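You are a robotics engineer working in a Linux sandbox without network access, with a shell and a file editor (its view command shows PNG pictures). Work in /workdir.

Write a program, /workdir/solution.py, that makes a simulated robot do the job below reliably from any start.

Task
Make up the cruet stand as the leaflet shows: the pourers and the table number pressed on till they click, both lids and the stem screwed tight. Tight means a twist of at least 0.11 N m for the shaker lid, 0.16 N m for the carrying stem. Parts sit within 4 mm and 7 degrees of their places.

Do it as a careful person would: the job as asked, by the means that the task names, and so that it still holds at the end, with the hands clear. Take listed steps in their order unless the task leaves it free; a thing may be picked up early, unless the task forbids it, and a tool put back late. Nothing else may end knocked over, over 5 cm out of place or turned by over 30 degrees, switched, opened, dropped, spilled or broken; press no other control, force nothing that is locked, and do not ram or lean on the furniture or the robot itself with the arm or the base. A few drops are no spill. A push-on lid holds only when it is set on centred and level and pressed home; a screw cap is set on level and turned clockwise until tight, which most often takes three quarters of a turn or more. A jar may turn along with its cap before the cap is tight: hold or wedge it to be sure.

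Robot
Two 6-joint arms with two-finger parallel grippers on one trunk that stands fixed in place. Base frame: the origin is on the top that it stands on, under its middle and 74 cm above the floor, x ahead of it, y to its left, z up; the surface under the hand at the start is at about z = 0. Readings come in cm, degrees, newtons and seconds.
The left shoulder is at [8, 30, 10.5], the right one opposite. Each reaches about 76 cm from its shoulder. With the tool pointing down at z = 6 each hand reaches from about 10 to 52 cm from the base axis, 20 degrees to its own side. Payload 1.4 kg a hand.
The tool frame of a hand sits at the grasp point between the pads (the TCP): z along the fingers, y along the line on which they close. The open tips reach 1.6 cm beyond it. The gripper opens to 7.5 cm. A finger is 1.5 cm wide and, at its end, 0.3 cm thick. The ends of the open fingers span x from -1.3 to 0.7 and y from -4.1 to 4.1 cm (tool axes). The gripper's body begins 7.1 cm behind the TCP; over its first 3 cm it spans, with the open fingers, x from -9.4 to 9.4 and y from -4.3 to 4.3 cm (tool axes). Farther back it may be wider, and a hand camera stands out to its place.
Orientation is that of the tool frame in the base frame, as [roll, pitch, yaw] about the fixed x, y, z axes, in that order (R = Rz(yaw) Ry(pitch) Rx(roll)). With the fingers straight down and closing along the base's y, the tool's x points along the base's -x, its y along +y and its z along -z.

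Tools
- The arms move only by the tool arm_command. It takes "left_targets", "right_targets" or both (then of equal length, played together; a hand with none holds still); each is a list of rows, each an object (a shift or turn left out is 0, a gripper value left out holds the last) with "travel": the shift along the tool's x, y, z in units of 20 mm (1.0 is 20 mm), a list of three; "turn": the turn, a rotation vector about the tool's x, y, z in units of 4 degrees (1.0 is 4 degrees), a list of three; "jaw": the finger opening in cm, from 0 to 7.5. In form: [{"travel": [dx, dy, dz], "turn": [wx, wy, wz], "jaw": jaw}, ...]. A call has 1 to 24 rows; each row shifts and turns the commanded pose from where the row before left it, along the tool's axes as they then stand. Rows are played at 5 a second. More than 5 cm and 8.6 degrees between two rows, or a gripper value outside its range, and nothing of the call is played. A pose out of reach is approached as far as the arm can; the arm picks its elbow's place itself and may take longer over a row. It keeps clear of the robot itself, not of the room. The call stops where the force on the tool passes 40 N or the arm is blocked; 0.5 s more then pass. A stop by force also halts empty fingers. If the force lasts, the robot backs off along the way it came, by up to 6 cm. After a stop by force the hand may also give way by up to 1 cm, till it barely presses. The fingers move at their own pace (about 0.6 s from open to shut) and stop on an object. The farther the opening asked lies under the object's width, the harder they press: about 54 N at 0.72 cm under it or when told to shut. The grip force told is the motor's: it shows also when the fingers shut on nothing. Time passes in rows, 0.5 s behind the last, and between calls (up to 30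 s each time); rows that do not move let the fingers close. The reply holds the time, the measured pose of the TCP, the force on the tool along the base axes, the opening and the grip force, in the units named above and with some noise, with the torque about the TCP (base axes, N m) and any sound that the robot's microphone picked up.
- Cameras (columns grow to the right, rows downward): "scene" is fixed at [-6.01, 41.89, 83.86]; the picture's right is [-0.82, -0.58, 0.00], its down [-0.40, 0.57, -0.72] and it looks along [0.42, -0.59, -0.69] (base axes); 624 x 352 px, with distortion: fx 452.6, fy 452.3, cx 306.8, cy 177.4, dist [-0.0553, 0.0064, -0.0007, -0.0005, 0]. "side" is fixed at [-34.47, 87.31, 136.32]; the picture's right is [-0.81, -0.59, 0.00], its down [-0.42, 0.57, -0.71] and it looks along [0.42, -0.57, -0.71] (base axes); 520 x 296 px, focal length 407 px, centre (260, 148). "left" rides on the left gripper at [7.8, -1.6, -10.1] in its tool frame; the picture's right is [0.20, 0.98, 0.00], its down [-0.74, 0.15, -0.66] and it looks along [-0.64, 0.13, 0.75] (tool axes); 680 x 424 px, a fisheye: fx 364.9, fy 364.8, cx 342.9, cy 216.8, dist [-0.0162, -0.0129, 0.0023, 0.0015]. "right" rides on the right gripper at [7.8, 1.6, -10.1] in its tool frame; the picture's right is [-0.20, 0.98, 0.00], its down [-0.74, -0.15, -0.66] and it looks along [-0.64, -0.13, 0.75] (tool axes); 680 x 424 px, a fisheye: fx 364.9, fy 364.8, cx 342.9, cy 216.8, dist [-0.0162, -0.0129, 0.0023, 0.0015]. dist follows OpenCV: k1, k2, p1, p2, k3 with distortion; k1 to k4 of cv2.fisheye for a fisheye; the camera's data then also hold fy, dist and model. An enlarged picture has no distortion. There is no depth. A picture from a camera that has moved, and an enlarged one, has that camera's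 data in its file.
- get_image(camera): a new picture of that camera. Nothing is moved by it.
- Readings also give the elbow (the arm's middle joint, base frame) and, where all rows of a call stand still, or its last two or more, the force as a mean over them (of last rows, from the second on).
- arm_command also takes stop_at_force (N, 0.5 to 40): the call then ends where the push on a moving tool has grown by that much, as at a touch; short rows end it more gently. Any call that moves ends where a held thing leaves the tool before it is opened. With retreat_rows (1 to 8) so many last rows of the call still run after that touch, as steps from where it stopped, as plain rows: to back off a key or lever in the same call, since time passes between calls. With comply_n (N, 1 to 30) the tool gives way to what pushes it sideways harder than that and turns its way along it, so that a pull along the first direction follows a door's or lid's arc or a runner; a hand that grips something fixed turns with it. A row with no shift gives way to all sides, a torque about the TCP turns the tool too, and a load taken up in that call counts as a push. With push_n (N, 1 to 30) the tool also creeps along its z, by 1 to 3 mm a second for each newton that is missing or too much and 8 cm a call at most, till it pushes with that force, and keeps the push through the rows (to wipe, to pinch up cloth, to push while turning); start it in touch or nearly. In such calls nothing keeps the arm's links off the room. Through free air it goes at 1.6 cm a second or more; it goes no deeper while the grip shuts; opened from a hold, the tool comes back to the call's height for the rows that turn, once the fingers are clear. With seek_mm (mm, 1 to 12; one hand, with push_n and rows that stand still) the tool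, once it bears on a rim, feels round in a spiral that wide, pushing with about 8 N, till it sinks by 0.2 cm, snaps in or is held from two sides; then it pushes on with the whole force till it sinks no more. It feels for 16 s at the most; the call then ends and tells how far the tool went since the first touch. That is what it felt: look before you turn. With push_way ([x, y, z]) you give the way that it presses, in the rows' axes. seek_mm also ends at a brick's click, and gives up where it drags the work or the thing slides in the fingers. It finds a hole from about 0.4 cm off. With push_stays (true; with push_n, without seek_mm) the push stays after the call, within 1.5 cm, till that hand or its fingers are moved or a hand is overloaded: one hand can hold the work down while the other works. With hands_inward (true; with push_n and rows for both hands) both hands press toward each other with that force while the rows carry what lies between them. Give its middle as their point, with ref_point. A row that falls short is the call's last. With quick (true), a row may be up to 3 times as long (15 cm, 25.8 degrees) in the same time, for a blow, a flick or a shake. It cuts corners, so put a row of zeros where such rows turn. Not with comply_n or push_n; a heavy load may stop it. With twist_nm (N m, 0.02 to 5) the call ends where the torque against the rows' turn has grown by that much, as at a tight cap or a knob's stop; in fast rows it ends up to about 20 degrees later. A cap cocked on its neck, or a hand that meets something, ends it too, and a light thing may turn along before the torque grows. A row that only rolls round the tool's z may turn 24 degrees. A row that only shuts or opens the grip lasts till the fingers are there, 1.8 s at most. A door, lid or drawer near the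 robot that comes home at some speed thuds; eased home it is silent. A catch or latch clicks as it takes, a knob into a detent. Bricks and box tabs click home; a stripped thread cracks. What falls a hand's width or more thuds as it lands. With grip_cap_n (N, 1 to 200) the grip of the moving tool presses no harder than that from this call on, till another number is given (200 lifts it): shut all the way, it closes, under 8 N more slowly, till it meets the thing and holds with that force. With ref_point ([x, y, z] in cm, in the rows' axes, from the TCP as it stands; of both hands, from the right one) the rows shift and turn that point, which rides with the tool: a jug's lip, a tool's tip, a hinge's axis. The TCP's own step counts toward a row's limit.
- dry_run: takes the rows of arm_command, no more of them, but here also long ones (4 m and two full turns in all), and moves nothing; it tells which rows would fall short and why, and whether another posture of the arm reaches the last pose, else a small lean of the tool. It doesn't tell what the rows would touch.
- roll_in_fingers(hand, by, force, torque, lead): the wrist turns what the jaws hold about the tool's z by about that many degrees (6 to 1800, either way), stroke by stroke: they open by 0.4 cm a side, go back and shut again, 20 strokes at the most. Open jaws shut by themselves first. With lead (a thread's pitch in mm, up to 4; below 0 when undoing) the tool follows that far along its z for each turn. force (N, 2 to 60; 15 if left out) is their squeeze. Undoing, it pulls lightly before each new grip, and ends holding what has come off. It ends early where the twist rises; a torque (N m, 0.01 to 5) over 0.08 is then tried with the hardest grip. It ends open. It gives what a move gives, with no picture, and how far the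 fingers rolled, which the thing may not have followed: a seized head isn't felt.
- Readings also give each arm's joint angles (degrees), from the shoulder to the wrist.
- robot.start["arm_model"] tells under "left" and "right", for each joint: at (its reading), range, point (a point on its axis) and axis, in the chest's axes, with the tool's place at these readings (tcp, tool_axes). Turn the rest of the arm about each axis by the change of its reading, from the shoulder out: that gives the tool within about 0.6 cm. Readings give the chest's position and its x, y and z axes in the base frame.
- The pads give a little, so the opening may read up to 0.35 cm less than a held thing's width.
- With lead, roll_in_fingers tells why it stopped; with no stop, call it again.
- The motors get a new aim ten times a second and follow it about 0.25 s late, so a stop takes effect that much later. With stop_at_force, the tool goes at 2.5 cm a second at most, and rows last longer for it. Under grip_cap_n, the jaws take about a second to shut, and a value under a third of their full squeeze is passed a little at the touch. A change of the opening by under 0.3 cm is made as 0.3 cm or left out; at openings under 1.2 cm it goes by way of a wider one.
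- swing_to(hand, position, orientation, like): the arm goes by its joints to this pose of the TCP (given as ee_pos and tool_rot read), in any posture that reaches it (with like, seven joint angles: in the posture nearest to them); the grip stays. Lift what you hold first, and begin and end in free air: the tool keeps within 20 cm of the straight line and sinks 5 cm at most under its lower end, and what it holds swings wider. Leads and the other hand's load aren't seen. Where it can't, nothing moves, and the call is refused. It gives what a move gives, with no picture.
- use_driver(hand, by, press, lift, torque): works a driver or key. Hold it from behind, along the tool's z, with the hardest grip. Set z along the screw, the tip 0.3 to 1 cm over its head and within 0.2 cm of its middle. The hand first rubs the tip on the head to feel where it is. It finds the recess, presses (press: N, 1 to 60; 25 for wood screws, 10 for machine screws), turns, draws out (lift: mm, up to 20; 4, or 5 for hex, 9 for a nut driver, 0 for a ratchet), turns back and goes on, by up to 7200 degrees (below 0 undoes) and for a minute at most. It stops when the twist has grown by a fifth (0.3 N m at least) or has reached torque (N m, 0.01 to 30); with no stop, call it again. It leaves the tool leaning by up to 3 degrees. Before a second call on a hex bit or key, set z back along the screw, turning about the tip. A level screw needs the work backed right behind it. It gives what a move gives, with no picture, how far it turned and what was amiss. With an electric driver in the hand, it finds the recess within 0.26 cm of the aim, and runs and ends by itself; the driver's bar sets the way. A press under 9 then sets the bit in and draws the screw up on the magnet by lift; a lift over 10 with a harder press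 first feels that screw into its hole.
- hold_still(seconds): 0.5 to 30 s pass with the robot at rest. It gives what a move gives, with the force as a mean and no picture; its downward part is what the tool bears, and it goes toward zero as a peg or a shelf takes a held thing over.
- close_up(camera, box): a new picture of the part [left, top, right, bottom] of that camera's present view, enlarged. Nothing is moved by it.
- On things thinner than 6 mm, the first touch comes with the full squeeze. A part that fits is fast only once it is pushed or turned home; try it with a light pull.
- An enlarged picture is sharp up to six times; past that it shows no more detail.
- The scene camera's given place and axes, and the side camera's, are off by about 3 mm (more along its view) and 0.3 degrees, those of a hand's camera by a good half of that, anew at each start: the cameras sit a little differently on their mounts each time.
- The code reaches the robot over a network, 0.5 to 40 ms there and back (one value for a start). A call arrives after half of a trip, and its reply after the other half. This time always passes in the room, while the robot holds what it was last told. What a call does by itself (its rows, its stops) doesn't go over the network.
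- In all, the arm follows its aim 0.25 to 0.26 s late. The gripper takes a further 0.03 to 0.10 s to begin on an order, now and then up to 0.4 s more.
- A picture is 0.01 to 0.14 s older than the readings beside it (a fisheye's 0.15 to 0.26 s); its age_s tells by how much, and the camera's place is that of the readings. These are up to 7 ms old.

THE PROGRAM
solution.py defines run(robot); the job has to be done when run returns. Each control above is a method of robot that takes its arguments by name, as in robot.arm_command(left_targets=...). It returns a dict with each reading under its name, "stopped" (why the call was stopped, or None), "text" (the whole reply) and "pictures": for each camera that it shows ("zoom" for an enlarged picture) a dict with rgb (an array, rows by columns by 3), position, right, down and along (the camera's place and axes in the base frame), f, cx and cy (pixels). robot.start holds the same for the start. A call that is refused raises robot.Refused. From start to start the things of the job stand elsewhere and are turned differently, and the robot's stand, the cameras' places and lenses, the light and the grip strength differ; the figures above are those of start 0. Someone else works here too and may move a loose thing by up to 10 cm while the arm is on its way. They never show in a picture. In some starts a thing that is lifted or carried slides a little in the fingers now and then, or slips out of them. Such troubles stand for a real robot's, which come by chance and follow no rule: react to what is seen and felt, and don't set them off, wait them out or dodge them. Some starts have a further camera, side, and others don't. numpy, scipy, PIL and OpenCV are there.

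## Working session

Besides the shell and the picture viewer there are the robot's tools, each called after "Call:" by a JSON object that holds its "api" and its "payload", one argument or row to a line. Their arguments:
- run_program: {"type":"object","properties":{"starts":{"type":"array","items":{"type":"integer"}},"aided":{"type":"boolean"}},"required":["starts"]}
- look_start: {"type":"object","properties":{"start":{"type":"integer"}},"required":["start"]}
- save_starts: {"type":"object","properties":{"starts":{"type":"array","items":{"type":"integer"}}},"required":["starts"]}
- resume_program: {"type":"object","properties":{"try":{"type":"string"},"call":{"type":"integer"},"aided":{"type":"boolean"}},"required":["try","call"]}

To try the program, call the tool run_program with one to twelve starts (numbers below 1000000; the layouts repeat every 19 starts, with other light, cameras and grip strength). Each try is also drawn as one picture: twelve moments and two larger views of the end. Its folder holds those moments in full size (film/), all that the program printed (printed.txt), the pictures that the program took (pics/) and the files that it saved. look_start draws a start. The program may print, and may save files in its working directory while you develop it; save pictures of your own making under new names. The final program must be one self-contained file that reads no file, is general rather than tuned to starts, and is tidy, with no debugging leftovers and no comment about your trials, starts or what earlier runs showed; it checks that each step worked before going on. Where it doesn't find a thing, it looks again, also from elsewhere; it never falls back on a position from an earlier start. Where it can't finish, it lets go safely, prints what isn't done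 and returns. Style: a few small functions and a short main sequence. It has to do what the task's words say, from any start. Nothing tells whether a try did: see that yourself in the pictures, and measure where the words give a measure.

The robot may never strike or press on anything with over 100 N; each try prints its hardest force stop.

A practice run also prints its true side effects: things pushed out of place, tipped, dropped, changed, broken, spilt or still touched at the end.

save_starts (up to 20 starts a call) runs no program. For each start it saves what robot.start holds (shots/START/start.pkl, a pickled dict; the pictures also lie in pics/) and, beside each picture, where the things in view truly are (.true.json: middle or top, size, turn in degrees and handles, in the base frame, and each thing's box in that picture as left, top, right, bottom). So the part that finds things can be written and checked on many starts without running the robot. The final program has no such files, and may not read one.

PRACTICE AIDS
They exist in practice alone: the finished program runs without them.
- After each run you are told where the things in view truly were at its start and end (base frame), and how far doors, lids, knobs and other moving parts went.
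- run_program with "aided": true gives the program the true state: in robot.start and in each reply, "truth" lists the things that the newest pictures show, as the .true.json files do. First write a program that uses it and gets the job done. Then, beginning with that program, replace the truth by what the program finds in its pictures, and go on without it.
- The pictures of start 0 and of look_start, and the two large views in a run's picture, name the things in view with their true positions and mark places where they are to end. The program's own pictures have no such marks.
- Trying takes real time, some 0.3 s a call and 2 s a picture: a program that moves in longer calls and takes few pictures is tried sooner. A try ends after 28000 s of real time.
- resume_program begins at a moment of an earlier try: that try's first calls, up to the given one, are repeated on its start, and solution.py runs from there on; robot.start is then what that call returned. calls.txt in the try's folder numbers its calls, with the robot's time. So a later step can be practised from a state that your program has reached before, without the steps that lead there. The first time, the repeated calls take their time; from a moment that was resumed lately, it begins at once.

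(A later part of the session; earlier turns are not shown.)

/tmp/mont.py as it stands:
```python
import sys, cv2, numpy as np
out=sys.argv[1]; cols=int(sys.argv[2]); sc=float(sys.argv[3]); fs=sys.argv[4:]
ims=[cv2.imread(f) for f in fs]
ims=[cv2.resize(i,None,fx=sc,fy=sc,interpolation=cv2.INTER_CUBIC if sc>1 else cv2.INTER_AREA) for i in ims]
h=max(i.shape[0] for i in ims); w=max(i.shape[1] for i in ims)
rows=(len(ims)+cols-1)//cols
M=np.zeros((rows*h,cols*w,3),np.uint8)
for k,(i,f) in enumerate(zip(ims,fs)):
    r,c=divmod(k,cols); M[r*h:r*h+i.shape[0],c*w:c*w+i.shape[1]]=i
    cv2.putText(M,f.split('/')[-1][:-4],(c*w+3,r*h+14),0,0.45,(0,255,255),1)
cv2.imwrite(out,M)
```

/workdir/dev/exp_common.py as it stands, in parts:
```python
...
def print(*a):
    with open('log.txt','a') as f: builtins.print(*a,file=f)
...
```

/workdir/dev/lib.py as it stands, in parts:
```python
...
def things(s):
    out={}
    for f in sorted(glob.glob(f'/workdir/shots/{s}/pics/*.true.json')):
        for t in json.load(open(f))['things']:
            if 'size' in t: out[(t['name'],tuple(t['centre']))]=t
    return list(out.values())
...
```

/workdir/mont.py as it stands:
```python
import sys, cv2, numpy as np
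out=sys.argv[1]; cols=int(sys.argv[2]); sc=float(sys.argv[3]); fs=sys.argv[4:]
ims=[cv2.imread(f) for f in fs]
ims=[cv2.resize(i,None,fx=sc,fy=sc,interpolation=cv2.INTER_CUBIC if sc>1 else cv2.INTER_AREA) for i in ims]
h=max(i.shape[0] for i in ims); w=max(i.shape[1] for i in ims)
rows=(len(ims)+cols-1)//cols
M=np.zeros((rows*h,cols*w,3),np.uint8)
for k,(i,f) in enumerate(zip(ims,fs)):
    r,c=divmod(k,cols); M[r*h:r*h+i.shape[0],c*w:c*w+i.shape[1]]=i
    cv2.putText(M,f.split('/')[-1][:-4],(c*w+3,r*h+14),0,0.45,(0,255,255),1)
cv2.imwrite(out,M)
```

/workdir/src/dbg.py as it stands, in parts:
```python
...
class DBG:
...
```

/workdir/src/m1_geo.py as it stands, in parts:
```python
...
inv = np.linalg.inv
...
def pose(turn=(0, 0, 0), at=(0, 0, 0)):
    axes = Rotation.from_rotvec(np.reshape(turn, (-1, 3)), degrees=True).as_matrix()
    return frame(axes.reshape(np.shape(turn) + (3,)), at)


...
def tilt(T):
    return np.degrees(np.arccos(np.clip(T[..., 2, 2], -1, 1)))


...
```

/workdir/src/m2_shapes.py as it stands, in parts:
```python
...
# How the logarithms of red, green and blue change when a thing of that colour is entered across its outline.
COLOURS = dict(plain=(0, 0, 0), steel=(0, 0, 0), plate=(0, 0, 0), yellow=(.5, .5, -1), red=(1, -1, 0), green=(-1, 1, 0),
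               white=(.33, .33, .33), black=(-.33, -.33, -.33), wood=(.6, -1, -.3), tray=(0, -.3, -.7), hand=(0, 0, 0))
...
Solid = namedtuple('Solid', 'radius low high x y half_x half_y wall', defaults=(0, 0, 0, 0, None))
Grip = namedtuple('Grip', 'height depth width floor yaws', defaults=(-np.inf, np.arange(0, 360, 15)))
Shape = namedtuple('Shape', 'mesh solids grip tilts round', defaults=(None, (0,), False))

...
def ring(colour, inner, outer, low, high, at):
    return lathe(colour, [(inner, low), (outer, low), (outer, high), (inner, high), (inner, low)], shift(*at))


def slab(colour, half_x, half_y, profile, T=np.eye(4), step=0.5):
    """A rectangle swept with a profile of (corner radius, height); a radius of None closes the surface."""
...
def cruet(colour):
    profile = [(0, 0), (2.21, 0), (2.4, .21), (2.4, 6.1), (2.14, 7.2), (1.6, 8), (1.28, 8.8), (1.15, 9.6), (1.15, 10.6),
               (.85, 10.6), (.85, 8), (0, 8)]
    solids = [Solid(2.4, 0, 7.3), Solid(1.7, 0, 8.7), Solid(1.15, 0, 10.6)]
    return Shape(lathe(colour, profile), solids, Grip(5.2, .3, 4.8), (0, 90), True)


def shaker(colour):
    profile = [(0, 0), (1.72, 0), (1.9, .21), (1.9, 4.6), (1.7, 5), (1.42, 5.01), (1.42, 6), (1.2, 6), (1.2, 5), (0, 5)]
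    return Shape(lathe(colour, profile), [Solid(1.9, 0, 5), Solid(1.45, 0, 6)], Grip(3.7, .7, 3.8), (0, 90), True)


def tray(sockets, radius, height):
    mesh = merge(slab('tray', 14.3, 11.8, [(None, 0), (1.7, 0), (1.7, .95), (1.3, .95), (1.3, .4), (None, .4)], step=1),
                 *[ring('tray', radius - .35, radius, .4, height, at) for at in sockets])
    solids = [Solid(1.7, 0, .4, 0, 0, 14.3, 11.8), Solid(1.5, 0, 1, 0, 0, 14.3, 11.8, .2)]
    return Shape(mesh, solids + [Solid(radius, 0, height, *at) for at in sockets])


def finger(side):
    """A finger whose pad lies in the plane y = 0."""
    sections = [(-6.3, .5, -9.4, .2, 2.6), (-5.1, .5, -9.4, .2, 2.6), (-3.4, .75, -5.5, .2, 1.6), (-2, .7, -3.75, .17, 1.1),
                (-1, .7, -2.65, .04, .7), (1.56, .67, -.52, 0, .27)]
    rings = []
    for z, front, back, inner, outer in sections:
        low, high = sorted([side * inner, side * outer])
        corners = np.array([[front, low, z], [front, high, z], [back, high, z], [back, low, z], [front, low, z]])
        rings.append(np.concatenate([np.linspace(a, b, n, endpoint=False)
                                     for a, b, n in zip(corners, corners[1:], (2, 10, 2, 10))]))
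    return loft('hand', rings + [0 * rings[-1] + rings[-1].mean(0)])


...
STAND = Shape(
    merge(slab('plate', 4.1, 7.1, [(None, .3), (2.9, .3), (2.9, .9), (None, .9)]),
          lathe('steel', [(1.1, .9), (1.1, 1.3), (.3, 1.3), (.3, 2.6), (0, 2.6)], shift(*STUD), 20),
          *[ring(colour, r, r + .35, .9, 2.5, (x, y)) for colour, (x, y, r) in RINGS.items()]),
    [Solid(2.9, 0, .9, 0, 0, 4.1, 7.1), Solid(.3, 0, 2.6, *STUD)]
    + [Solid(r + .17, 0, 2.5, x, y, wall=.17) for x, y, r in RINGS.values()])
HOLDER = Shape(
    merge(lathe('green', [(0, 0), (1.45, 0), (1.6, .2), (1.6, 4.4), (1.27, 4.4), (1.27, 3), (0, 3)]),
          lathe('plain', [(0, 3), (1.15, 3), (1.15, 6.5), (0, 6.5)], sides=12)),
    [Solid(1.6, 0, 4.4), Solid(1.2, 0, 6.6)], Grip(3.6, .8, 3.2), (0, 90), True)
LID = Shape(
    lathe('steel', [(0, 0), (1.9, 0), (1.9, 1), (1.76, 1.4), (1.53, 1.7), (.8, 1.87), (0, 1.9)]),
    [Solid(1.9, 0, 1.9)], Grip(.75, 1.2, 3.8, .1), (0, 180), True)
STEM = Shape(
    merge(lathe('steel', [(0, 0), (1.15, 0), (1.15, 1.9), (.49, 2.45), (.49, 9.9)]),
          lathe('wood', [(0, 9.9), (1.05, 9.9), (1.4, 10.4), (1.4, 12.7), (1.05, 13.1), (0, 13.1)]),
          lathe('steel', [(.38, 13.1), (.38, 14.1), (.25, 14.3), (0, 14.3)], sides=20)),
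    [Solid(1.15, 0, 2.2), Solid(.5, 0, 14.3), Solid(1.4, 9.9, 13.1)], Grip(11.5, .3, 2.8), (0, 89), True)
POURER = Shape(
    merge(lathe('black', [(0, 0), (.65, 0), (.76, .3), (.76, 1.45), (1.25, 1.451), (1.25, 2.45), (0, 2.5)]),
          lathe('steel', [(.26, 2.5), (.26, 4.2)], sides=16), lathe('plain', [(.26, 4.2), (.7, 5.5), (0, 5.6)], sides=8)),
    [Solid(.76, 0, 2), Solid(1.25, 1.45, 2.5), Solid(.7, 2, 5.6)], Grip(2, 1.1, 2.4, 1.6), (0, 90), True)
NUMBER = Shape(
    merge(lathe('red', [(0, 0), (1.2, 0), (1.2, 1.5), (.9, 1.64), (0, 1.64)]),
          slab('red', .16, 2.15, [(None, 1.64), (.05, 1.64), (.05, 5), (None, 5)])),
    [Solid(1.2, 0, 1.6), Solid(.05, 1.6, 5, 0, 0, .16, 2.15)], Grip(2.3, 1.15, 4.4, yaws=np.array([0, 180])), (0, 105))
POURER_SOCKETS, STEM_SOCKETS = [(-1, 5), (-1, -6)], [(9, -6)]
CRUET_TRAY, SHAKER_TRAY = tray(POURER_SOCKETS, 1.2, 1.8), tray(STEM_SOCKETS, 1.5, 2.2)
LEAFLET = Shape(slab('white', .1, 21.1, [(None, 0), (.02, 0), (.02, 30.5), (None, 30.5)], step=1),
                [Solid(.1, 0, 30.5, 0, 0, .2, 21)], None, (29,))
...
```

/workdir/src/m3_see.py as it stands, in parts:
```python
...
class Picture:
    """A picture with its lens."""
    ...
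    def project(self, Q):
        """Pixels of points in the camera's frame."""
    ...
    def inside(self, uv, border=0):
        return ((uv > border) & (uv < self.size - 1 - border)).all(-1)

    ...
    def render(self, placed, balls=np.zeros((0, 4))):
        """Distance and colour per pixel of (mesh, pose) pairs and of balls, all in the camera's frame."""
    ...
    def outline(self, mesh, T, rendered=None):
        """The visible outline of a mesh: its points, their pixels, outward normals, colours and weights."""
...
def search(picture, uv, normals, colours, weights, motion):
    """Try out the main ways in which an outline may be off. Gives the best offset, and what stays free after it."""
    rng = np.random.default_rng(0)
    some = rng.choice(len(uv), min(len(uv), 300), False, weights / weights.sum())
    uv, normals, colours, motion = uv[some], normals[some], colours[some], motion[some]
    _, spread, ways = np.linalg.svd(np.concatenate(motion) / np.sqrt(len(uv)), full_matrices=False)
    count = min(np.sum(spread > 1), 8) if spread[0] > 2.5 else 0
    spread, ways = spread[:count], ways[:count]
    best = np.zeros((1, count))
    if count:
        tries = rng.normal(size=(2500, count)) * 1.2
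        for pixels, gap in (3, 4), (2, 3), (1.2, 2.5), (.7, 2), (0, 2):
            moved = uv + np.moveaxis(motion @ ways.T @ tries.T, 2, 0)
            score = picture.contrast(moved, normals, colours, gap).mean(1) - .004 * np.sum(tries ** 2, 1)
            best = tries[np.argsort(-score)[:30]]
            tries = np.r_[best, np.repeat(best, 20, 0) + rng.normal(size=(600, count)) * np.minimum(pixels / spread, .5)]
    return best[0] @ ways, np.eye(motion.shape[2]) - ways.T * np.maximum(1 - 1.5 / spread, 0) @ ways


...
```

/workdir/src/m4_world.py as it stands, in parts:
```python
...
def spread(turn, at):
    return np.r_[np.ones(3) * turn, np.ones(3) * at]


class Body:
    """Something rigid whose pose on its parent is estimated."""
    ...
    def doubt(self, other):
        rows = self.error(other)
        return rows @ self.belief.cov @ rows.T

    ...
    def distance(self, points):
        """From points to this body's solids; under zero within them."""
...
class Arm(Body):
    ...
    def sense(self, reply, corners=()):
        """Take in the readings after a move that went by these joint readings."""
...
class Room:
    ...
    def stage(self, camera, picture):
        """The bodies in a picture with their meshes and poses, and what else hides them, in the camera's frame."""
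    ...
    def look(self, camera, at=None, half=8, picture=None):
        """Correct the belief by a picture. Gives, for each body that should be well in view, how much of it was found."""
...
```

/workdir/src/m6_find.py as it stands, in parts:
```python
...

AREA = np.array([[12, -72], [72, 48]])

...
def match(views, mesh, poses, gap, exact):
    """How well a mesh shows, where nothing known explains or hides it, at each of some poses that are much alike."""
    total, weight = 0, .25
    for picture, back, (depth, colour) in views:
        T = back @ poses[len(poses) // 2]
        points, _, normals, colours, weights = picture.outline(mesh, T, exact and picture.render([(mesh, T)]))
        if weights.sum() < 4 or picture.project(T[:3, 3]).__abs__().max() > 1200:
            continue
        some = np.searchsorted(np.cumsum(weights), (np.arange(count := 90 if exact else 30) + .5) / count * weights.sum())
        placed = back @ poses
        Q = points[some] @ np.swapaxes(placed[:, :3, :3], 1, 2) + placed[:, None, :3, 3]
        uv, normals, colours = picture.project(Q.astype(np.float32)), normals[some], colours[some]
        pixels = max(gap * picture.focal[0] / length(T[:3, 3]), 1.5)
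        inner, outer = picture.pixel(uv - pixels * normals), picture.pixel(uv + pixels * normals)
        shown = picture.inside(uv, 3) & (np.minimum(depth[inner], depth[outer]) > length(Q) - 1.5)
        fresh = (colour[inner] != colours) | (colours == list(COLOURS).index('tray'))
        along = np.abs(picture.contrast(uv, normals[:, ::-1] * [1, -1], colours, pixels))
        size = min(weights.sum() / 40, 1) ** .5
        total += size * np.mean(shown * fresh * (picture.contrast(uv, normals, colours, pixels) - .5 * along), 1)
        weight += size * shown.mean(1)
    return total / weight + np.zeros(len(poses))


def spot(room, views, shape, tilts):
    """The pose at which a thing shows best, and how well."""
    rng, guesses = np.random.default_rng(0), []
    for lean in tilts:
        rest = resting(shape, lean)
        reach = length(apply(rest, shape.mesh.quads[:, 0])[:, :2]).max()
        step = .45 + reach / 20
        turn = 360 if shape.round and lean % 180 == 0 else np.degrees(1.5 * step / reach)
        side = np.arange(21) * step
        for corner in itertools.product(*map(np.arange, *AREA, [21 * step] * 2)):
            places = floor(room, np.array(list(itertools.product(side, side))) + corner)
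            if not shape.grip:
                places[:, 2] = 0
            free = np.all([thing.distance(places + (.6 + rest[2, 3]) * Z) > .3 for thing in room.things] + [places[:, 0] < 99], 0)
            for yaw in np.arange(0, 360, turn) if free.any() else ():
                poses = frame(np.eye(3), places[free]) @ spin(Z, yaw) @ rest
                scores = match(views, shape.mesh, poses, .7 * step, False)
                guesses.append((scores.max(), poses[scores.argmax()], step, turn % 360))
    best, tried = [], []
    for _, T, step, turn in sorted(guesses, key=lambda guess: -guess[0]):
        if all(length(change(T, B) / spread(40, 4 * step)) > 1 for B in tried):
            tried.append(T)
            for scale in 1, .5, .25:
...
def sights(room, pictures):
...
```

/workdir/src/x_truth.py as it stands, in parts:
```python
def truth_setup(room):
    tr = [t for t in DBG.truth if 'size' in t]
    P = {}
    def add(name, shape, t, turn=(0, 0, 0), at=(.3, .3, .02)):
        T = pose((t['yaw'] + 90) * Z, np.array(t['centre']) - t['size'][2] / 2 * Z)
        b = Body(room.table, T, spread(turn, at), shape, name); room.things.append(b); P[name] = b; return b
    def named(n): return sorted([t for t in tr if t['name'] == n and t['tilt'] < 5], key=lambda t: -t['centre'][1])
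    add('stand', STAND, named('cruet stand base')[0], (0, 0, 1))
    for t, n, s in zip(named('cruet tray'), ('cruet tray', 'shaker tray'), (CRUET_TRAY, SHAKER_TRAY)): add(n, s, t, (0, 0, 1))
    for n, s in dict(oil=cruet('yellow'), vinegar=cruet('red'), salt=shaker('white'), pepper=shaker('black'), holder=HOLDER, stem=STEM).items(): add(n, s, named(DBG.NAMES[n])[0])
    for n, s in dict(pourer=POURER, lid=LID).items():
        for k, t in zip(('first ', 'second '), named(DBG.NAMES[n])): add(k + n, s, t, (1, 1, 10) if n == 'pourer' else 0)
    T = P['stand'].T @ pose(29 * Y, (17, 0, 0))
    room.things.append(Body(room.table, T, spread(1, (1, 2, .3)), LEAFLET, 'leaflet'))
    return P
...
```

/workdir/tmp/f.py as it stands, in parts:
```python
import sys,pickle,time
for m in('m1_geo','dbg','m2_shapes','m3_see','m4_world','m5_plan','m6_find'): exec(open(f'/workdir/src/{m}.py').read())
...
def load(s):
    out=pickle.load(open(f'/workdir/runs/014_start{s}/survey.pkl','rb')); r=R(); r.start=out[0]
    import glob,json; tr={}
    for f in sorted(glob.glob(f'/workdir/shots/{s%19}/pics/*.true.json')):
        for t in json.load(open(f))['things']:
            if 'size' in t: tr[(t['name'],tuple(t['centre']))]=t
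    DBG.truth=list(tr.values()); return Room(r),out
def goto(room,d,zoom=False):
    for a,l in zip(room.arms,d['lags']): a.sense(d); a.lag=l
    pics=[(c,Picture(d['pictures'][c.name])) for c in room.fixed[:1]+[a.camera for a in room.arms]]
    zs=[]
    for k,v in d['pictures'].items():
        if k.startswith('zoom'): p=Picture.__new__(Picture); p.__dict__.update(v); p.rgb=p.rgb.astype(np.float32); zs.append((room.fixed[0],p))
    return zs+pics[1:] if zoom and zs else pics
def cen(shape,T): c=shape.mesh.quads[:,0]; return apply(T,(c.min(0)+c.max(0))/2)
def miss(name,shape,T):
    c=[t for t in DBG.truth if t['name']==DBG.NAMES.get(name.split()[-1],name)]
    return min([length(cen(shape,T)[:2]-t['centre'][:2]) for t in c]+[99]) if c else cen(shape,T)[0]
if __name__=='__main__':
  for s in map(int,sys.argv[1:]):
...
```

```bash
cd /workdir/tmp; python - <<'E'
s=open('f.py').read()
s=s.replace("""    for a,l in zip(room.arms,d['lags']): a.sense(d); a.lag=l
""","""    for a,l in zip(room.arms,d['lags']):
        T=Picture(d['pictures'][a.name]).given@inv(a.mount)
        a.sense({a.name+'_tool_rot':Rotation.from_matrix(T[:3,:3]).as_euler('xyz',degrees=True),a.name+'_ee_pos':T[:3,3],a.name+'_grip_width':7.5}); a.lag=l
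""")
open('f.py','w').write(s)
E
python f.py 19 34 36
```

```text
19 stand 3.6s 0.35(0.6,0) 0.20(3.3,0) 0.19(12.5,-118) 0.19(10.2,-90) 0.17(47.7,-66) 0.15(15.4,133) 0.14(16.5,163) 0.13(68.5,7)
19 leaflet 2.2s 0.56(62.2,0) 0.29(61.9,0) 0.22(57.4,83) 0.20(13.0,34) 0.19(22.9,152) 0.16(22.9,-103) 0.07(47.0,-24) 0.06(76.0,-56)
19 tray 2.0s 0.61(0.5,-179) 0.60(0.6,0) 0.52(0.1,2) 0.48(3.3,92) 0.36(3.2,-91) 0.22(25.7,7) 0.18(5.4,-169) 0.17(26.5,179)
34 stand 3.4s 0.40(0.4,0) 0.16(5.4,82) 0.16(12.7,-141) 0.15(0.8,-178) 0.14(3.7,147) 0.11(30.2,6) 0.11(3.2,103) 0.10(10.7,-27)
34 leaflet 2.0s 0.62(50.5,-90) 0.33(28.3,-90) 0.30(30.0,-89) 0.29(18.6,179) 0.26(3.7,-1) 0.18(45.1,0) 0.14(45.5,103) 0.11(7.5,4)
34 tray 1.9s 0.68(0.4,3) 0.67(0.4,-176) 0.63(39.9,90) 0.63(39.8,-89) 0.56(42.7,90) 0.55(44.2,0) 0.55(44.1,-179) 0.10(26.8,3)
36 stand 3.3s 0.57(1.0,0) 0.48(55.5,128) 0.30(53.3,-53) 0.19(38.8,-64) 0.18(35.4,89) 0.16(36.2,-95) 0.14(38.8,-140) 0.14(30.3,-86)
36 leaflet 2.1s 0.55(1.9,0) 0.50(45.2,90) 0.36(41.4,2) 0.33(4.7,-1) 0.29(22.8,-1) 0.26(67.8,90) 0.25(54.7,103) 0.18(10.4,-127)
36 tray 2.2s 0.61(0.7,0) 0.61(0.8,-179) 0.47(3.4,88) 0.47(3.2,-91) 0.27(12.6,-84) 0.20(26.3,179) 0.19(25.8,-2) 0.14(5.7,152)
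```

```bash
cd /workdir; python - <<'E'
p='src/m2_shapes.py'; s=open(p).read()
a=s.index('def tray('); b=s.index('def finger(')
s=s[:a]+'''def socket(radius, height):
    return Shape(ring('plain', radius - .35, radius, 0, height, (0, 0)), [Solid(radius, 0, height)])


'''+s[b:]
s=s.replace("'mesh solids grip tilts round', defaults=(None, (0,), False))","'mesh solids grip tilts turns socket', defaults=(None, (0,), 360, None))")
s=s.replace("""Grip(2, 1.1, 2.4, 1.6), (0, 90), True)""","""Grip(2, 1.1, 2.4, 1.6), (0, 90), 0,
    socket(1.2, 1.4))""").replace("(0, 89), True)","(0, 89), 0,\n    socket(1.5, 1.8))").replace(", True)",", 0)")
a=s.index('POURER_SOCKETS,'); b=s.index('LEAFLET = ')
s=s[:a]+'''TRAY = Shape(slab('tray', 14.3, 11.8, [(None, 0), (1.7, 0), (1.7, .95), (1.3, .95), (1.3, .4), (None, .4)], step=1),
             [Solid(1.7, 0, .4, 0, 0, 14.3, 11.8), Solid(1.5, 0, 1, 0, 0, 14.3, 11.8, .2)], turns=180)
'''+s[b:]
open(p,'w').write(s)
p='src/m6_find.py'; s=open(p).read()
s=s.replace("turn = 360 if shape.round and lean % 180 == 0 else np.degrees(1.5 * step / reach)","turns = 360 if lean % 180 else shape.turns\n        turn = np.degrees(1.5 * step / reach) if turns else 360")
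s=s.replace("np.arange(0, 360, turn) if free","np.arange(0, turns or 1, turn) if free")
s=s.replace("total += size * np.mean(","total += size * shown.mean(1) * np.mean(")
s=s.replace("""        points, _, normals, colours, weights = picture.outline(mesh, T, exact and picture.render([(mesh, T)]))
        if weights.sum() < 4 or picture.project(T[:3, 3]).__abs__().max() > 1200:
            continue
""","""        placed = back @ poses
        if not np.any((placed[:, 2, 3] > 5) & picture.inside(picture.project(placed[:, :3, 3]), -100)):
            continue
        points, _, normals, colours, weights = picture.outline(mesh, T, exact and picture.render([(mesh, T)]))
        if weights.sum() < 4:
            continue
""").replace("""        placed = back @ poses
        Q = points""","        Q = points")
open(p,'w').write(s)
p='src/x_truth.py'; s=open(p).read()
s=s.replace("(CRUET_TRAY, SHAKER_TRAY)","(TRAY, TRAY)"); open(p,'w').write(s)
s=open('tmp/f.py').read()
a=s.index("if __name__")
s=s[:a]+'''
KINDS={'stand':STAND,'first tray':TRAY,'second tray':TRAY,'leaflet':LEAFLET,'oil':cruet('yellow'),'vinegar':cruet('red'),'holder':HOLDER,'number':NUMBER,'salt':shaker('white'),'pepper':shaker('black'),'stem':STEM,'first lid':LID,'second lid':LID,'first pourer':POURER,'second pourer':POURER}
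if __name__=='__main__':
  for s in map(int,sys.argv[1:]):
    room,out=load(s); pics=goto(room,out[4])
    for name,shape in KINDS.items():
        if name=='oil': pics=goto(room,out[1],True); [room.look(c,picture=p) for c,p in pics]
        tilts=shape.tilts if shape in (NUMBER,POURER) else shape.tilts[:1]
        t=time.time(); sc,T=spot(room,sights(room,pics),shape,tilts); t=time.time()-t
        b=Body(room.table,T,spread((1,1,5),(.5,.5,.1)) if shape.grip else spread((0,0,3),(1.5,1.5,.02)),shape,name); room.things.append(b)
        f=[room.look(c,picture=p).get(b,0) for c,p in pics]
        print(s,'%-13s'%name,'%.1fs'%t,' '.join('%.2f(%.1f)'%(a,miss(name,shape,B)) for a,B in DBG.best[:4]),'| found',' '.join('%.2f'%x for x in f),'miss %.1f tilt %d'%(miss(name,shape,b.T),tilt(b.T)))
'''
s=s.replace("shape in (NUMBER,POURER)","(shape is NUMBER or shape is POURER)")
open('tmp/f.py','w').write(s)
E
cd tmp; export OMP_NUM_THREADS=1 OPENBLAS_NUM_THREADS=1; (python f.py 34 > a.txt 2>&1 &  python f.py 36 > b.txt 2>&1; wait); cat a.txt b.txt
```

```text
34 stand         9.9s 0.49(0.2) 0.24(5.4) 0.21(13.1) 0.17(14.1) | found 0.53 0.00 0.53 miss 0.3 tilt 0
34 first tray    3.2s 0.70(0.2) 0.69(0.3) 0.54(0.4) 0.30(2.5) | found 0.90 0.00 0.79 miss 0.4 tilt 0
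34 second tray   2.6s 0.55(0.6) 0.32(2.6) 0.16(42.7) 0.15(31.4) | found 0.86 0.85 0.58 miss 0.5 tilt 0
34 leaflet       4.8s 0.31(2.6) 0.28(58.0) 0.24(19.5) 0.23(18.9) | found 0.26 0.00 0.49 miss 2.9 tilt 29
34 oil           1.8s 0.52(0.2) 0.25(13.0) 0.15(4.5) 0.13(6.0) | found 0.56 0.59 0.00 0.03 0.00 miss 0.2 tilt 0
34 vinegar       1.8s 0.47(0.1) 0.23(37.3) 0.07(13.4) 0.07(41.7) | found 0.65 0.65 0.69 0.05 0.00 miss 0.1 tilt 0
34 holder        1.7s 0.32(0.6) 0.18(51.1) 0.15(59.1) 0.12(51.4) | found 0.54 0.57 0.00 0.00 0.00 miss 0.5 tilt 0
34 number        26.8s 0.60(0.8) 0.51(1.1) 0.39(0.7) 0.39(0.7) | found 0.00 0.64 0.62 0.31 0.32 miss 0.9 tilt 104
34 salt          1.5s 0.42(76.9) 0.34(75.3) 0.25(90.1) 0.23(23.9) | found 0.00 0.00 0.00 0.33 0.00 miss 77.1 tilt 0
34 pepper        1.7s 0.50(1.0) 0.29(58.8) 0.27(53.5) 0.25(39.8) | found 0.00 0.80 0.80 0.57 0.49 miss 1.2 tilt 0
34 stem          1.6s 0.49(1.3) 0.32(99.0) 0.31(99.0) 0.30(99.0) | found 0.00 0.00 0.75 0.43 0.50 miss 1.3 tilt 0
34 first lid     1.5s 0.54(25.1) 0.48(0.9) 0.46(1.0) 0.43(27.4) | found 0.54 0.44 0.00 0.00 0.00 miss 25.1 tilt 0
34 second lid    1.7s 0.53(27.1) 0.49(1.0) 0.47(1.1) 0.42(35.9) | found 0.00 0.00 0.00 0.00 0.00 miss 27.1 tilt 0
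34 first pourer  15.5s 0.50(0.4) 0.47(1.6) 0.45(1.4) 0.40(0.5) | found 0.71 0.69 0.00 0.02 0.00 miss 0.5 tilt 0
34 second pourer 16.4s 0.52(19.6) 0.45(1.3) 0.38(0.3) 0.37(25.5) | found 0.36 0.37 0.34 0.33 0.00 miss 19.4 tilt 90
36 stand         9.7s 0.33(1.0) 0.19(11.7) 0.13(14.6) 0.12(14.3) | found 0.59 0.00 0.55 miss 0.9 tilt 0
36 first tray    2.9s 0.73(1.0) 0.73(0.8) 0.42(2.3) 0.35(3.9) | found 0.88 0.00 0.85 miss 1.0 tilt 0
36 second tray   2.5s 0.32(3.9) 0.22(3.2) 0.10(30.0) 0.07(33.2) | found 0.94 0.75 0.00 miss 0.7 tilt 0
36 leaflet       4.7s 0.51(1.3) 0.34(46.4) 0.32(12.7) 0.22(6.3) | found 0.80 0.77 0.78 miss 1.2 tilt 29
36 oil           1.7s 0.73(0.4) 0.42(26.7) 0.26(3.1) 0.13(13.9) | found 0.57 0.00 0.00 0.58 0.00 miss 0.5 tilt 0
36 vinegar       1.9s 0.65(0.7) 0.09(26.0) 0.09(36.1) 0.07(41.1) | found 0.67 0.70 0.00 0.60 0.00 miss 0.7 tilt 0
36 holder        1.8s 0.55(0.5) 0.19(52.2) 0.19(49.5) 0.19(57.4) | found 0.47 0.00 0.00 0.00 0.00 miss 0.4 tilt 0
36 number        27.0s 0.45(0.8) 0.32(0.4) 0.24(4.1) 0.23(1.1) | found 0.00 0.51 0.49 0.00 0.58 miss 0.7 tilt 104
36 salt          1.5s 0.73(0.7) 0.21(34.0) 0.20(19.6) 0.13(50.9) | found 0.00 0.89 0.90 0.00 0.80 miss 0.8 tilt 0
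36 pepper        1.6s 0.72(0.8) 0.30(47.9) 0.27(47.3) 0.18(82.8) | found 0.00 0.75 0.69 0.62 0.70 miss 0.8 tilt 0
36 stem          1.8s 0.41(1.4) 0.26(26.1) 0.24(26.9) 0.22(26.8) | found 0.00 0.62 0.68 0.03 0.42 miss 1.0 tilt 0
36 first lid     1.4s 0.47(17.5) 0.44(53.7) 0.40(41.9) 0.39(0.5) | found 0.00 0.00 0.00 0.00 0.00 miss 17.8 tilt 0
36 second lid    1.3s 0.44(53.7) 0.41(0.5) 0.40(41.9) 0.35(49.7) | found 0.33 0.00 0.00 0.14 0.00 miss 53.5 tilt 0
36 first pourer  14.6s 0.61(0.8) 0.51(2.9) 0.47(2.9) 0.45(1.0) | found 0.75 0.76 0.00 0.58 0.00 miss 0.9 tilt 89
36 second pourer 14.1s 0.37(30.8) 0.35(29.6) 0.30(30.1) 0.30(29.3) | found 0.00 0.00 0.00 0.00 0.27 miss 30.7 tilt 89
```

```bash
cd /workdir/tmp; python - <<'E'
s=open('f.py').read()
s=s.replace("        print(s,'%-13s'","""        if miss(name,shape,b.T)>2.5: print('    at',cen(shape,b.T))
        print(s,'%-13s'""")
s+='''    ims=[]
    for c,p in pics:
        bodies,placed,others,balls=room.stage(c,p); Rn=p.render(placed+others,balls)
        im=(255*(p.rgb[:,:,::-1]/255)**.7).astype(np.uint8).copy()
        for bd,(m,T) in zip(bodies,placed):
            for x in p.outline(m,T,Rn)[1]: cv2.circle(im,tuple(np.rint(x*16).astype(int).tolist()),11,(255,255,0),-1,cv2.LINE_AA,4)
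            if bd.name: cv2.putText(im,bd.name,tuple(p.project(T[:3,3]).astype(int).tolist()),0,.4,(255,0,255))
        ims.append('o%d_%d.png'%(s,len(ims))); cv2.imwrite(ims[-1],im)
'''
s=s.replace("tilts=shape.tilts if","if name in os.environ.get('SKIP',''): continue\n        tilts=shape.tilts if").replace("import sys,","import os,sys,")
open('f.py','w').write(s)
E
export OMP_NUM_THREADS=1 OPENBLAS_NUM_THREADS=1 SKIP=number; (python f.py 34 > a.txt 2>&1 &  python f.py 36 > b.txt 2>&1; wait); grep -A1 ' at ' a.txt b.txt | cut -c1-60; python ../mont.py m.png 3 0.85 o34_[134].png o36_[134].png
```

```text
a.txt:    at [ 62.3  -23.69  13.58]
a.txt-34 leaflet       5.3s 0.31(2.6) 0.28(58.0) 0.24(19.5) 
--
a.txt:    at [67.71 39.89  3.  ]
a.txt-34 salt          1.6s 0.33(75.0) 0.26(90.2) 0.22(77.3)
--
a.txt:    at [ 41.74 -28.03   1.36]
a.txt-34 first lid     1.9s 0.55(25.1) 0.48(0.9) 0.46(1.0) 0
--
a.txt:    at [ 32.16 -21.25   2.24]
a.txt-34 first pourer  18.1s 0.53(19.9) 0.51(0.3) 0.46(1.3) 
--
b.txt:    at [ 41.15 -10.38   1.36]
b.txt-36 first lid     1.8s 0.47(17.6) 0.44(53.8) 0.44(0.5) 
b.txt:    at [35.09 30.15  1.36]
b.txt-36 second lid    1.8s 0.44(53.8) 0.41(0.5) 0.40(41.8) 
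--
b.txt:    at [ 38.71 -12.12   1.53]
b.txt-36 second pourer 17.1s 0.37(29.8) 0.37(30.3) 0.34(30.0
```

View /workdir/tmp/m.png

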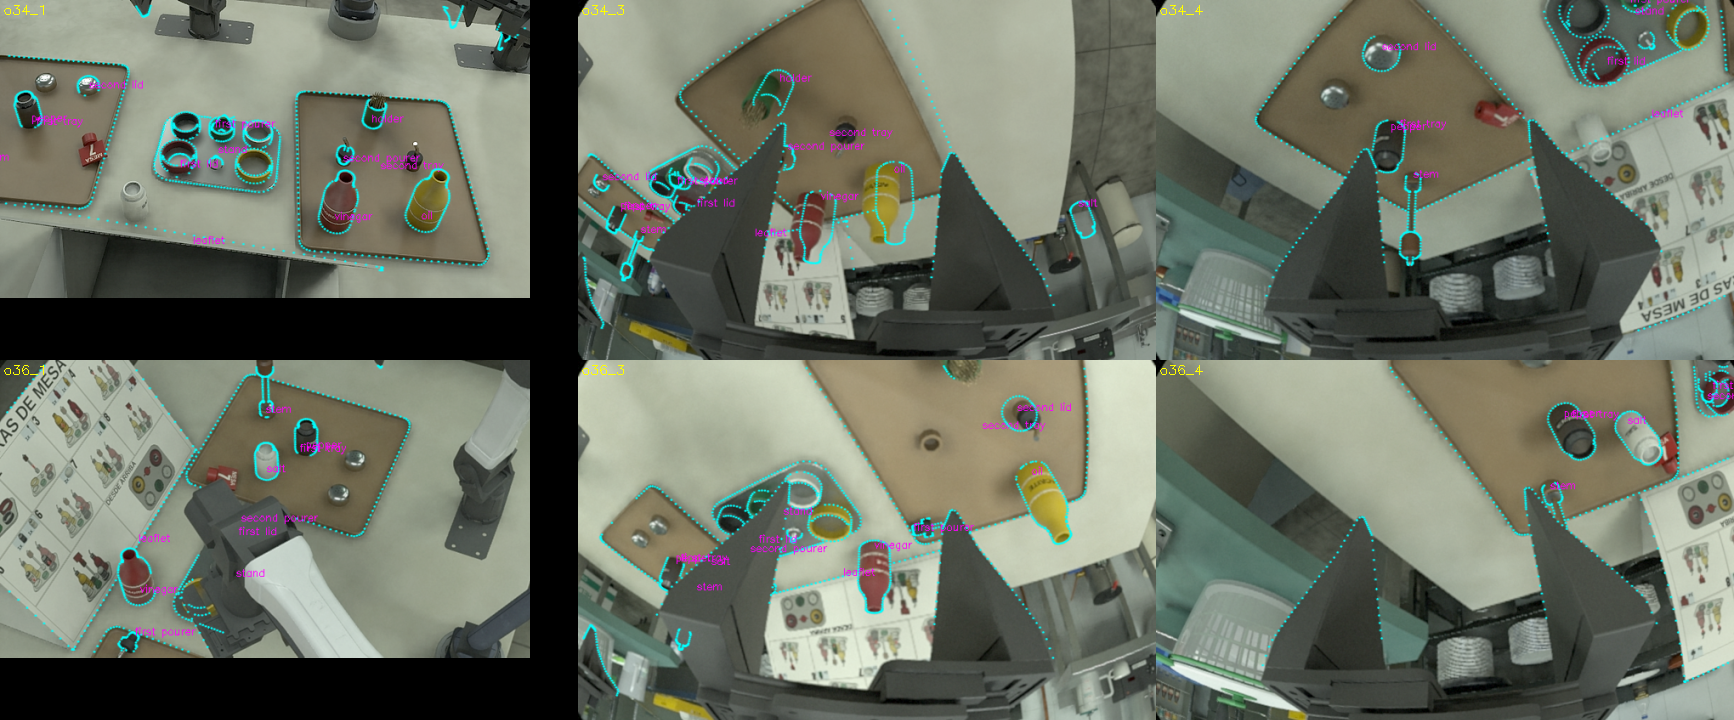

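```bash
cd /workdir; python - <<'E'
p='src/m2_shapes.py'; s=open(p).read()
s=s.replace("COLOURS = dict(plain=(0, 0, 0), steel=(0, 0, 0), plate=(0, 0, 0), yellow","COLOURS = dict(plain=(0, 0, 0), steel=(0, 0, 0), plate=(0, 0, 0), glaze=(0, 0, 0), paper=(0, 0, 0), yellow")
s=s.replace("slab('white', .1, 21.1","slab('paper', .1, 21.1")
open(p,'w').write(s)
p='src/m6_find.py'; s=open(p).read()
s=s.replace("fresh = (colour[inner] != colours) | (colours == list(COLOURS).index('tray'))","fresh = (colour[inner] != colours) & (colour[inner] == colour[outer])")
s=s.replace("total, weight = 0, .25","total, weight = 0, .5")
s=s.replace("AREA = np.array([[12, -72], [72, 48]])","AREA = np.array([[12, -72], [70, 48]])")
s=s.replace("""            free = np.all([thing.distance(places + (.6 + rest[2, 3]) * Z) > .3 for thing in room.things] + [places[:, 0] < 99], 0)
""","""            free = cdist(places, [arm.base for arm in room.arms]).min(1) < 62 + reach / 2
            for thing in room.things:
                free &= thing.distance(places + (.6 + rest[2, 3]) * Z) > .3
""")
open(p,'w').write(s)
s=open('tmp/f.py').read()
a=s.index("KINDS="); b=s.index("    ims=[]")
s=s[:a]+'''KINDS={'stand':STAND,'first tray':TRAY,'second tray':TRAY,'leaflet':LEAFLET,'oil':cruet('yellow'),'vinegar':cruet('red'),'holder':HOLDER,'number':NUMBER,'pepper':shaker('black'),'stem':STEM,'first pourer':POURER,'second pourer':POURER,'salt':shaker('glaze'),'first lid':LID,'second lid':LID}
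def looks(pics):
    for c,p in pics:
        f=room.look(c,picture=p)
        if c not in room.fixed: print('   look',c.name,' '.join('%s:%.2f'%(b.name.replace(' ','_'),v) for b,v in f.items() if b.name),'err',c.parent.errors[:6],'sd',np.sqrt(np.diag(c.doubt(room.table)))[:3])
if __name__=='__main__':
  for s in map(int,sys.argv[1:]):
    room,out=load(s); pics=goto(room,out[4])
    for name,shape in KINDS.items():
        if name=='leaflet': looks(pics); pics=goto(room,out[1],True); looks(pics)
        if name in os.environ.get('SKIP',''): continue
        tilts=shape.tilts if (shape is NUMBER or shape is POURER) else shape.tilts[:1]
        t=time.time(); sc,T=spot(room,sights(room,pics),shape,tilts); t=time.time()-t
        b=Body(room.table,T,spread((1,1,5),(.5,.5,.1)) if shape.grip else spread((0,0,3),(1.5,1.5,.02)),shape,name); room.things.append(b)
        print(s,'%-13s'%name,'%.1fs'%t,' '.join('%.2f(%.1f)'%(a,miss(name,shape,B)) for a,B in DBG.best[:4]),'tilt %d'%(tilt(b.T)),cen(shape,b.T) if miss(name,shape,b.T)>2.5 else '')
    looks(pics)
'''+s[b:]
open('tmp/f.py','w').write(s)
E
cd tmp; export OMP_NUM_THREADS=1 OPENBLAS_NUM_THREADS=1 SKIP=number; (python f.py 34 > a.txt 2>&1 &  python f.py 36 > b.txt 2>&1; wait); cat a.txt b.txt | cut -c1-250
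```

```text
34 stand         10.9s 0.44(0.2) 0.20(5.5) 0.19(13.1) 0.15(14.1) tilt 0 
34 first tray    3.6s 0.51(0.7) 0.43(0.3) 0.32(43.2) 0.26(0.7) tilt 0 
34 second tray   3.2s 0.45(0.4) 0.16(3.5) 0.14(41.7) 0.12(42.5) tilt 0 
   look left second_tray:0.85 err [ 0.19  0.18  0.43  0.96 -1.64 -0.93] sd [1.36 0.91 0.92]
   look right stand:0.52 first_tray:0.81 second_tray:0.60 err [ 0.22 -1.85  1.99 -0.76 -1.   -0.28] sd [0.17 0.28 0.18]
   look left stand:0.32 first_tray:0.43 second_tray:0.27 err [-3.81 -1.47  4.24 -2.21  0.79 -5.24] sd [0.19 0.19 0.16]
   look right stand:0.54 first_tray:0.76 second_tray:0.65 err [ 0.4  -1.3   1.49 -0.89 -1.04 -0.31] sd [0.13 0.21 0.15]
34 leaflet       8.5s 0.56(6.3) 0.50(16.3) 0.48(16.8) 0.37(51.8) tilt 29 [ 63.98 -29.79  13.4 ]
34 oil           1.7s 0.48(0.4) 0.25(13.1) 0.14(4.3) 0.11(50.1) tilt 0 
34 vinegar       1.8s 0.46(0.2) 0.20(37.5) 0.09(13.0) 0.06(22.9) tilt 0 
34 holder        1.8s 0.32(0.2) 0.16(51.3) 0.13(59.4) 0.12(51.8) tilt 0 
34 pepper        1.7s 0.47(0.5) 0.29(15.6) 0.23(59.8) 0.16(65.1) tilt 0 
34 stem          1.8s 0.39(0.1) 0.27(99.0) 0.27(98.5) 0.25(99.0) tilt 0 
34 first pourer  17.0s 0.47(0.4) 0.43(1.3) 0.43(1.1) 0.40(1.0) tilt 0 
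34 second pourer 17.3s 0.42(1.0) 0.40(1.1) 0.37(0.4) 0.33(0.8) tilt 89 
34 salt          2.0s 0.31(11.7) 0.30(8.4) 0.30(0.5) 0.28(19.3) tilt 0 [ 43.67 -42.22   3.4 ]
34 first lid     2.0s 0.44(0.5) 0.43(0.5) 0.41(25.6) 0.32(35.9) tilt 0 
34 second lid    1.9s 0.42(0.4) 0.40(25.6) 0.32(35.9) 0.32(48.8) tilt 0 
   look left stand:0.32 first_tray:0.38 second_tray:0.32 leaflet:0.34 oil:0.02 vinegar:0.03 holder:0.04 pepper:0.30 stem:0.47 first_pourer:0.03 second_pourer:0.03 salt:0.17 err [-4.04 -1.43  4.36 -2.56  0.8  -5.27] sd [0.13 0.13 0.11]
   look right stand:0.54 first_tray:0.79 second_tray:0.64 leaflet:0.59 pepper:0.47 stem:0.50 salt:0.16 first_lid:0.47 second_lid:0.40 err [ 0.54 -0.81  0.98 -0.96 -1.02 -0.22] sd [0.09 0.14 0.1 ]
36 stand         10.9s 0.30(1.0) 0.18(11.7) 0.12(14.6) 0.11(14.3) tilt 0 
36 first tray    3.5s 0.57(1.2) 0.56(1.0) 0.37(2.1) 0.28(4.8) tilt 0 
36 second tray   3.4s 0.37(2.2) 0.35(2.4) 0.20(4.5) 0.09(5.9) tilt 0 
   look left second_tray:0.79 err [-1.05  0.47  0.26  0.67 -0.43  0.53] sd [0.48 0.58 0.46]
   look right stand:0.54 first_tray:0.84 err [ 0.38  0.69 -0.61  0.19 -0.83 -4.04] sd [0.22 0.35 0.25]
   look left stand:0.50 first_tray:0.82 second_tray:0.80 err [-0.6   0.52 -0.29  1.67  0.61  1.6 ] sd [0.16 0.21 0.17]
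   look right stand:0.52 first_tray:0.78 err [ 0.47 -0.33  0.12  0.48 -0.9  -4.17] sd [0.18 0.29 0.2 ]
36 leaflet       8.2s 0.39(72.2) 0.31(23.8) 0.26(57.1) 0.24(23.1) tilt 29 [ 39.54 -70.17  13.4 ]
36 oil           1.7s 0.65(0.3) 0.38(26.2) 0.13(6.7) 0.09(42.3) tilt 0 
36 vinegar       1.7s 0.58(0.3) 0.20(2.5) 0.09(36.5) 0.06(22.3) tilt 0 
36 holder        1.8s 0.46(0.3) 0.18(51.8) 0.18(49.3) 0.17(57.3) tilt 0 
36 pepper        1.8s 0.67(0.5) 0.30(25.6) 0.19(28.8) 0.18(61.4) tilt 0 
36 stem          1.9s 0.35(0.3) 0.21(25.5) 0.20(22.8) 0.19(45.8) tilt 0 
36 first pourer  16.4s 0.53(0.2) 0.46(2.5) 0.39(15.0) 0.38(1.5) tilt 0 
36 second pourer 16.4s 0.45(2.3) 0.44(2.5) 0.44(16.5) 0.44(14.8) tilt 89 
36 salt          1.8s 0.65(0.6) 0.35(17.4) 0.31(33.9) 0.28(35.2) tilt 0 
36 first lid     1.8s 0.44(0.2) 0.37(0.3) 0.34(40.6) 0.33(32.9) tilt 0 
36 second lid    1.8s 0.37(0.3) 0.33(32.9) 0.33(40.6) 0.32(30.9) tilt 0 
   look left stand:0.51 first_tray:0.86 second_tray:0.90 leaflet:0.55 oil:0.57 vinegar:0.60 pepper:0.61 stem:0.03 first_pourer:0.62 second_pourer:0.22 first_lid:0.51 second_lid:0.55 err [-0.51  0.67 -0.53  1.81  0.62  1.74] sd [0.1  0.13 0.11]
   look right stand:0.52 first_tray:0.78 leaflet:0.64 pepper:0.69 stem:0.44 salt:0.81 err [ 0.61 -0.31  0.28  0.31 -0.67 -4.12] sd [0.11 0.16 0.11]
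```

```bash
cd /workdir; cat > tmp/c.py <<'E'
exec(open('f.py').read().split("if __name__")[0])
def up(t): return pose((t['yaw']+90)*Z,np.array(t['centre'])-t['size'][2]/2*Z)
tt=0
for s in map(int,sys.argv[1:]):
    line=[]
    for stop in (1,2,3,4):
        room,out=load(s); pics=goto(room,out[stop])
        for t in DBG.truth:
            if t['name'] in('cruet stand base','cruet tray'): room.things.append(Body(room.table,up(t),spread((0,0,1),(.4,.4,.02)),STAND if 'base' in t['name'] else TRAY,t['name']))
        t0=time.time()
        for c,p in pics:
            f=room.look(c,picture=p)
            if c not in room.fixed: line.append('%s%d '%(c.name[0],stop)+'/'.join('%2d'%(100*f[b]) if b in f else '--' for b in sorted(room.things,key=lambda b:b.name)))
        tt+=time.time()-t0
    print(s,' | '.join(line))
print(tt)
E
cd tmp; export OMP_NUM_THREADS=1 OPENBLAS_NUM_THREADS=1; (python c.py 19 22 29 31 > a.txt 2>&1 &  python c.py 33 34 36 37 > b.txt 2>&1; wait); cat a.txt b.txt
cd ..; python - <<'E'
p='src/m3_see.py'; s=open(p).read()
s=s.replace('''        tries = rng.normal(size=(2500, count)) * 1.2
        for pixels, gap in (3, 4), (2, 3), (1.2, 2.5), (.7, 2), (0, 2):
''','''        tries = rng.normal(size=(int(np.clip(300 * spread[0], 1000, 5000)), count)) * 1.4
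        for gap in np.geomspace(np.clip(spread[0] / 2, 3.5, 14), 2, 5 + 3 * (spread[0] > 8)):
''').replace("np.minimum(pixels / spread, .5)","np.minimum((.6 * gap - .5) / spread, .5)").replace("- .004 * np.sum(tries ** 2, 1)","- .003 * np.sum(tries ** 2, 1)")
open(p,'w').write(s)
E
cd tmp; (python c.py 19 22 29 31 > a.txt 2>&1 &  python c.py 33 34 36 37 > b.txt 2>&1; wait); cat a.txt b.txt
```

```text
19 l1 42/85/70 | r1 53/75/67 | l2 49/--/65 | r2 52/86/74 | l3 52/--/76 | r3 60/74/-- | l4 --/--/84 | r4 54/81/55
22 l1 57/77/88 | r1 49/--/77 | l2 53/80/91 | r2 58/89/81 | l3 59/67/90 | r3 --/--/76 | l4 --/67/-- | r4 60/--/83
29 l1 42/88/69 | r1 53/80/57 | l2 52/--/64 | r2 56/83/65 | l3 44/83/76 | r3 58/83/-- | l4 --/--/79 | r4 55/83/59
31 l1 49/89/71 | r1 56/87/72 | l2 40/--/70 | r2 58/86/82 | l3 54/87/80 | r3 61/85/-- | l4 --/--/45 | r4 57/87/62
12.149879932403564
33 l1 57/79/89 | r1 --/--/75 | l2 55/77/-- | r2 49/85/75 | l3 60/78/77 | r3 --/--/67 | l4 --/70/-- | r4 50/48/75
34 l1 51/73/83 | r1 52/64/81 | l2 36/68/-- | r2 51/74/83 | l3 52/67/-- | r3 61/--/76 | l4 --/84/-- | r4 51/57/83
36 l1 52/84/83 | r1 57/77/-- | l2 50/89/82 | r2 57/83/89 | l3 53/90/62 | r3 --/71/-- | l4 --/--/78 | r4 56/84/--
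37 l1 38/88/68 | r1 57/72/71 | l2 56/--/67 | r2 55/79/62 | l3 39/81/77 | r3 50/77/-- | l4 --/--/75 | r4 54/81/62
11.442535400390625
19 l1 42/85/70 | r1 53/76/67 | l2 49/--/65 | r2 52/86/73 | l3 52/--/75 | r3 60/78/-- | l4 --/--/84 | r4 54/81/55
22 l1 57/77/88 | r1 48/--/76 | l2 54/80/91 | r2 58/90/82 | l3 59/66/90 | r3 --/--/76 | l4 --/69/-- | r4 60/--/83
29 l1 41/88/69 | r1 53/80/57 | l2 51/--/64 | r2 56/83/75 | l3 44/82/76 | r3 58/83/-- | l4 --/--/80 | r4 55/83/59
31 l1 49/89/71 | r1 56/87/72 | l2 38/--/70 | r2 58/86/82 | l3 54/87/80 | r3 61/85/-- | l4 --/--/46 | r4 57/87/62
12.438918352127075
33 l1 57/79/89 | r1 --/--/75 | l2 55/76/-- | r2 49/85/74 | l3 60/79/77 | r3 --/--/67 | l4 --/68/-- | r4 50/49/75
34 l1 51/73/83 | r1 52/64/81 | l2 41/68/-- | r2 51/74/83 | l3 52/68/-- | r3 61/--/76 | l4 --/84/-- | r4 51/56/83
36 l1 52/84/83 | r1 56/77/-- | l2 50/89/82 | r2 57/83/89 | l3 53/90/61 | r3 --/72/-- | l4 --/--/76 | r4 56/84/--
37 l1 39/88/67 | r1 57/72/71 | l2 54/--/67 | r2 55/79/64 | l3 39/81/77 | r3 50/77/-- | l4 --/--/75 | r4 54/81/62
12.374943494796753
```

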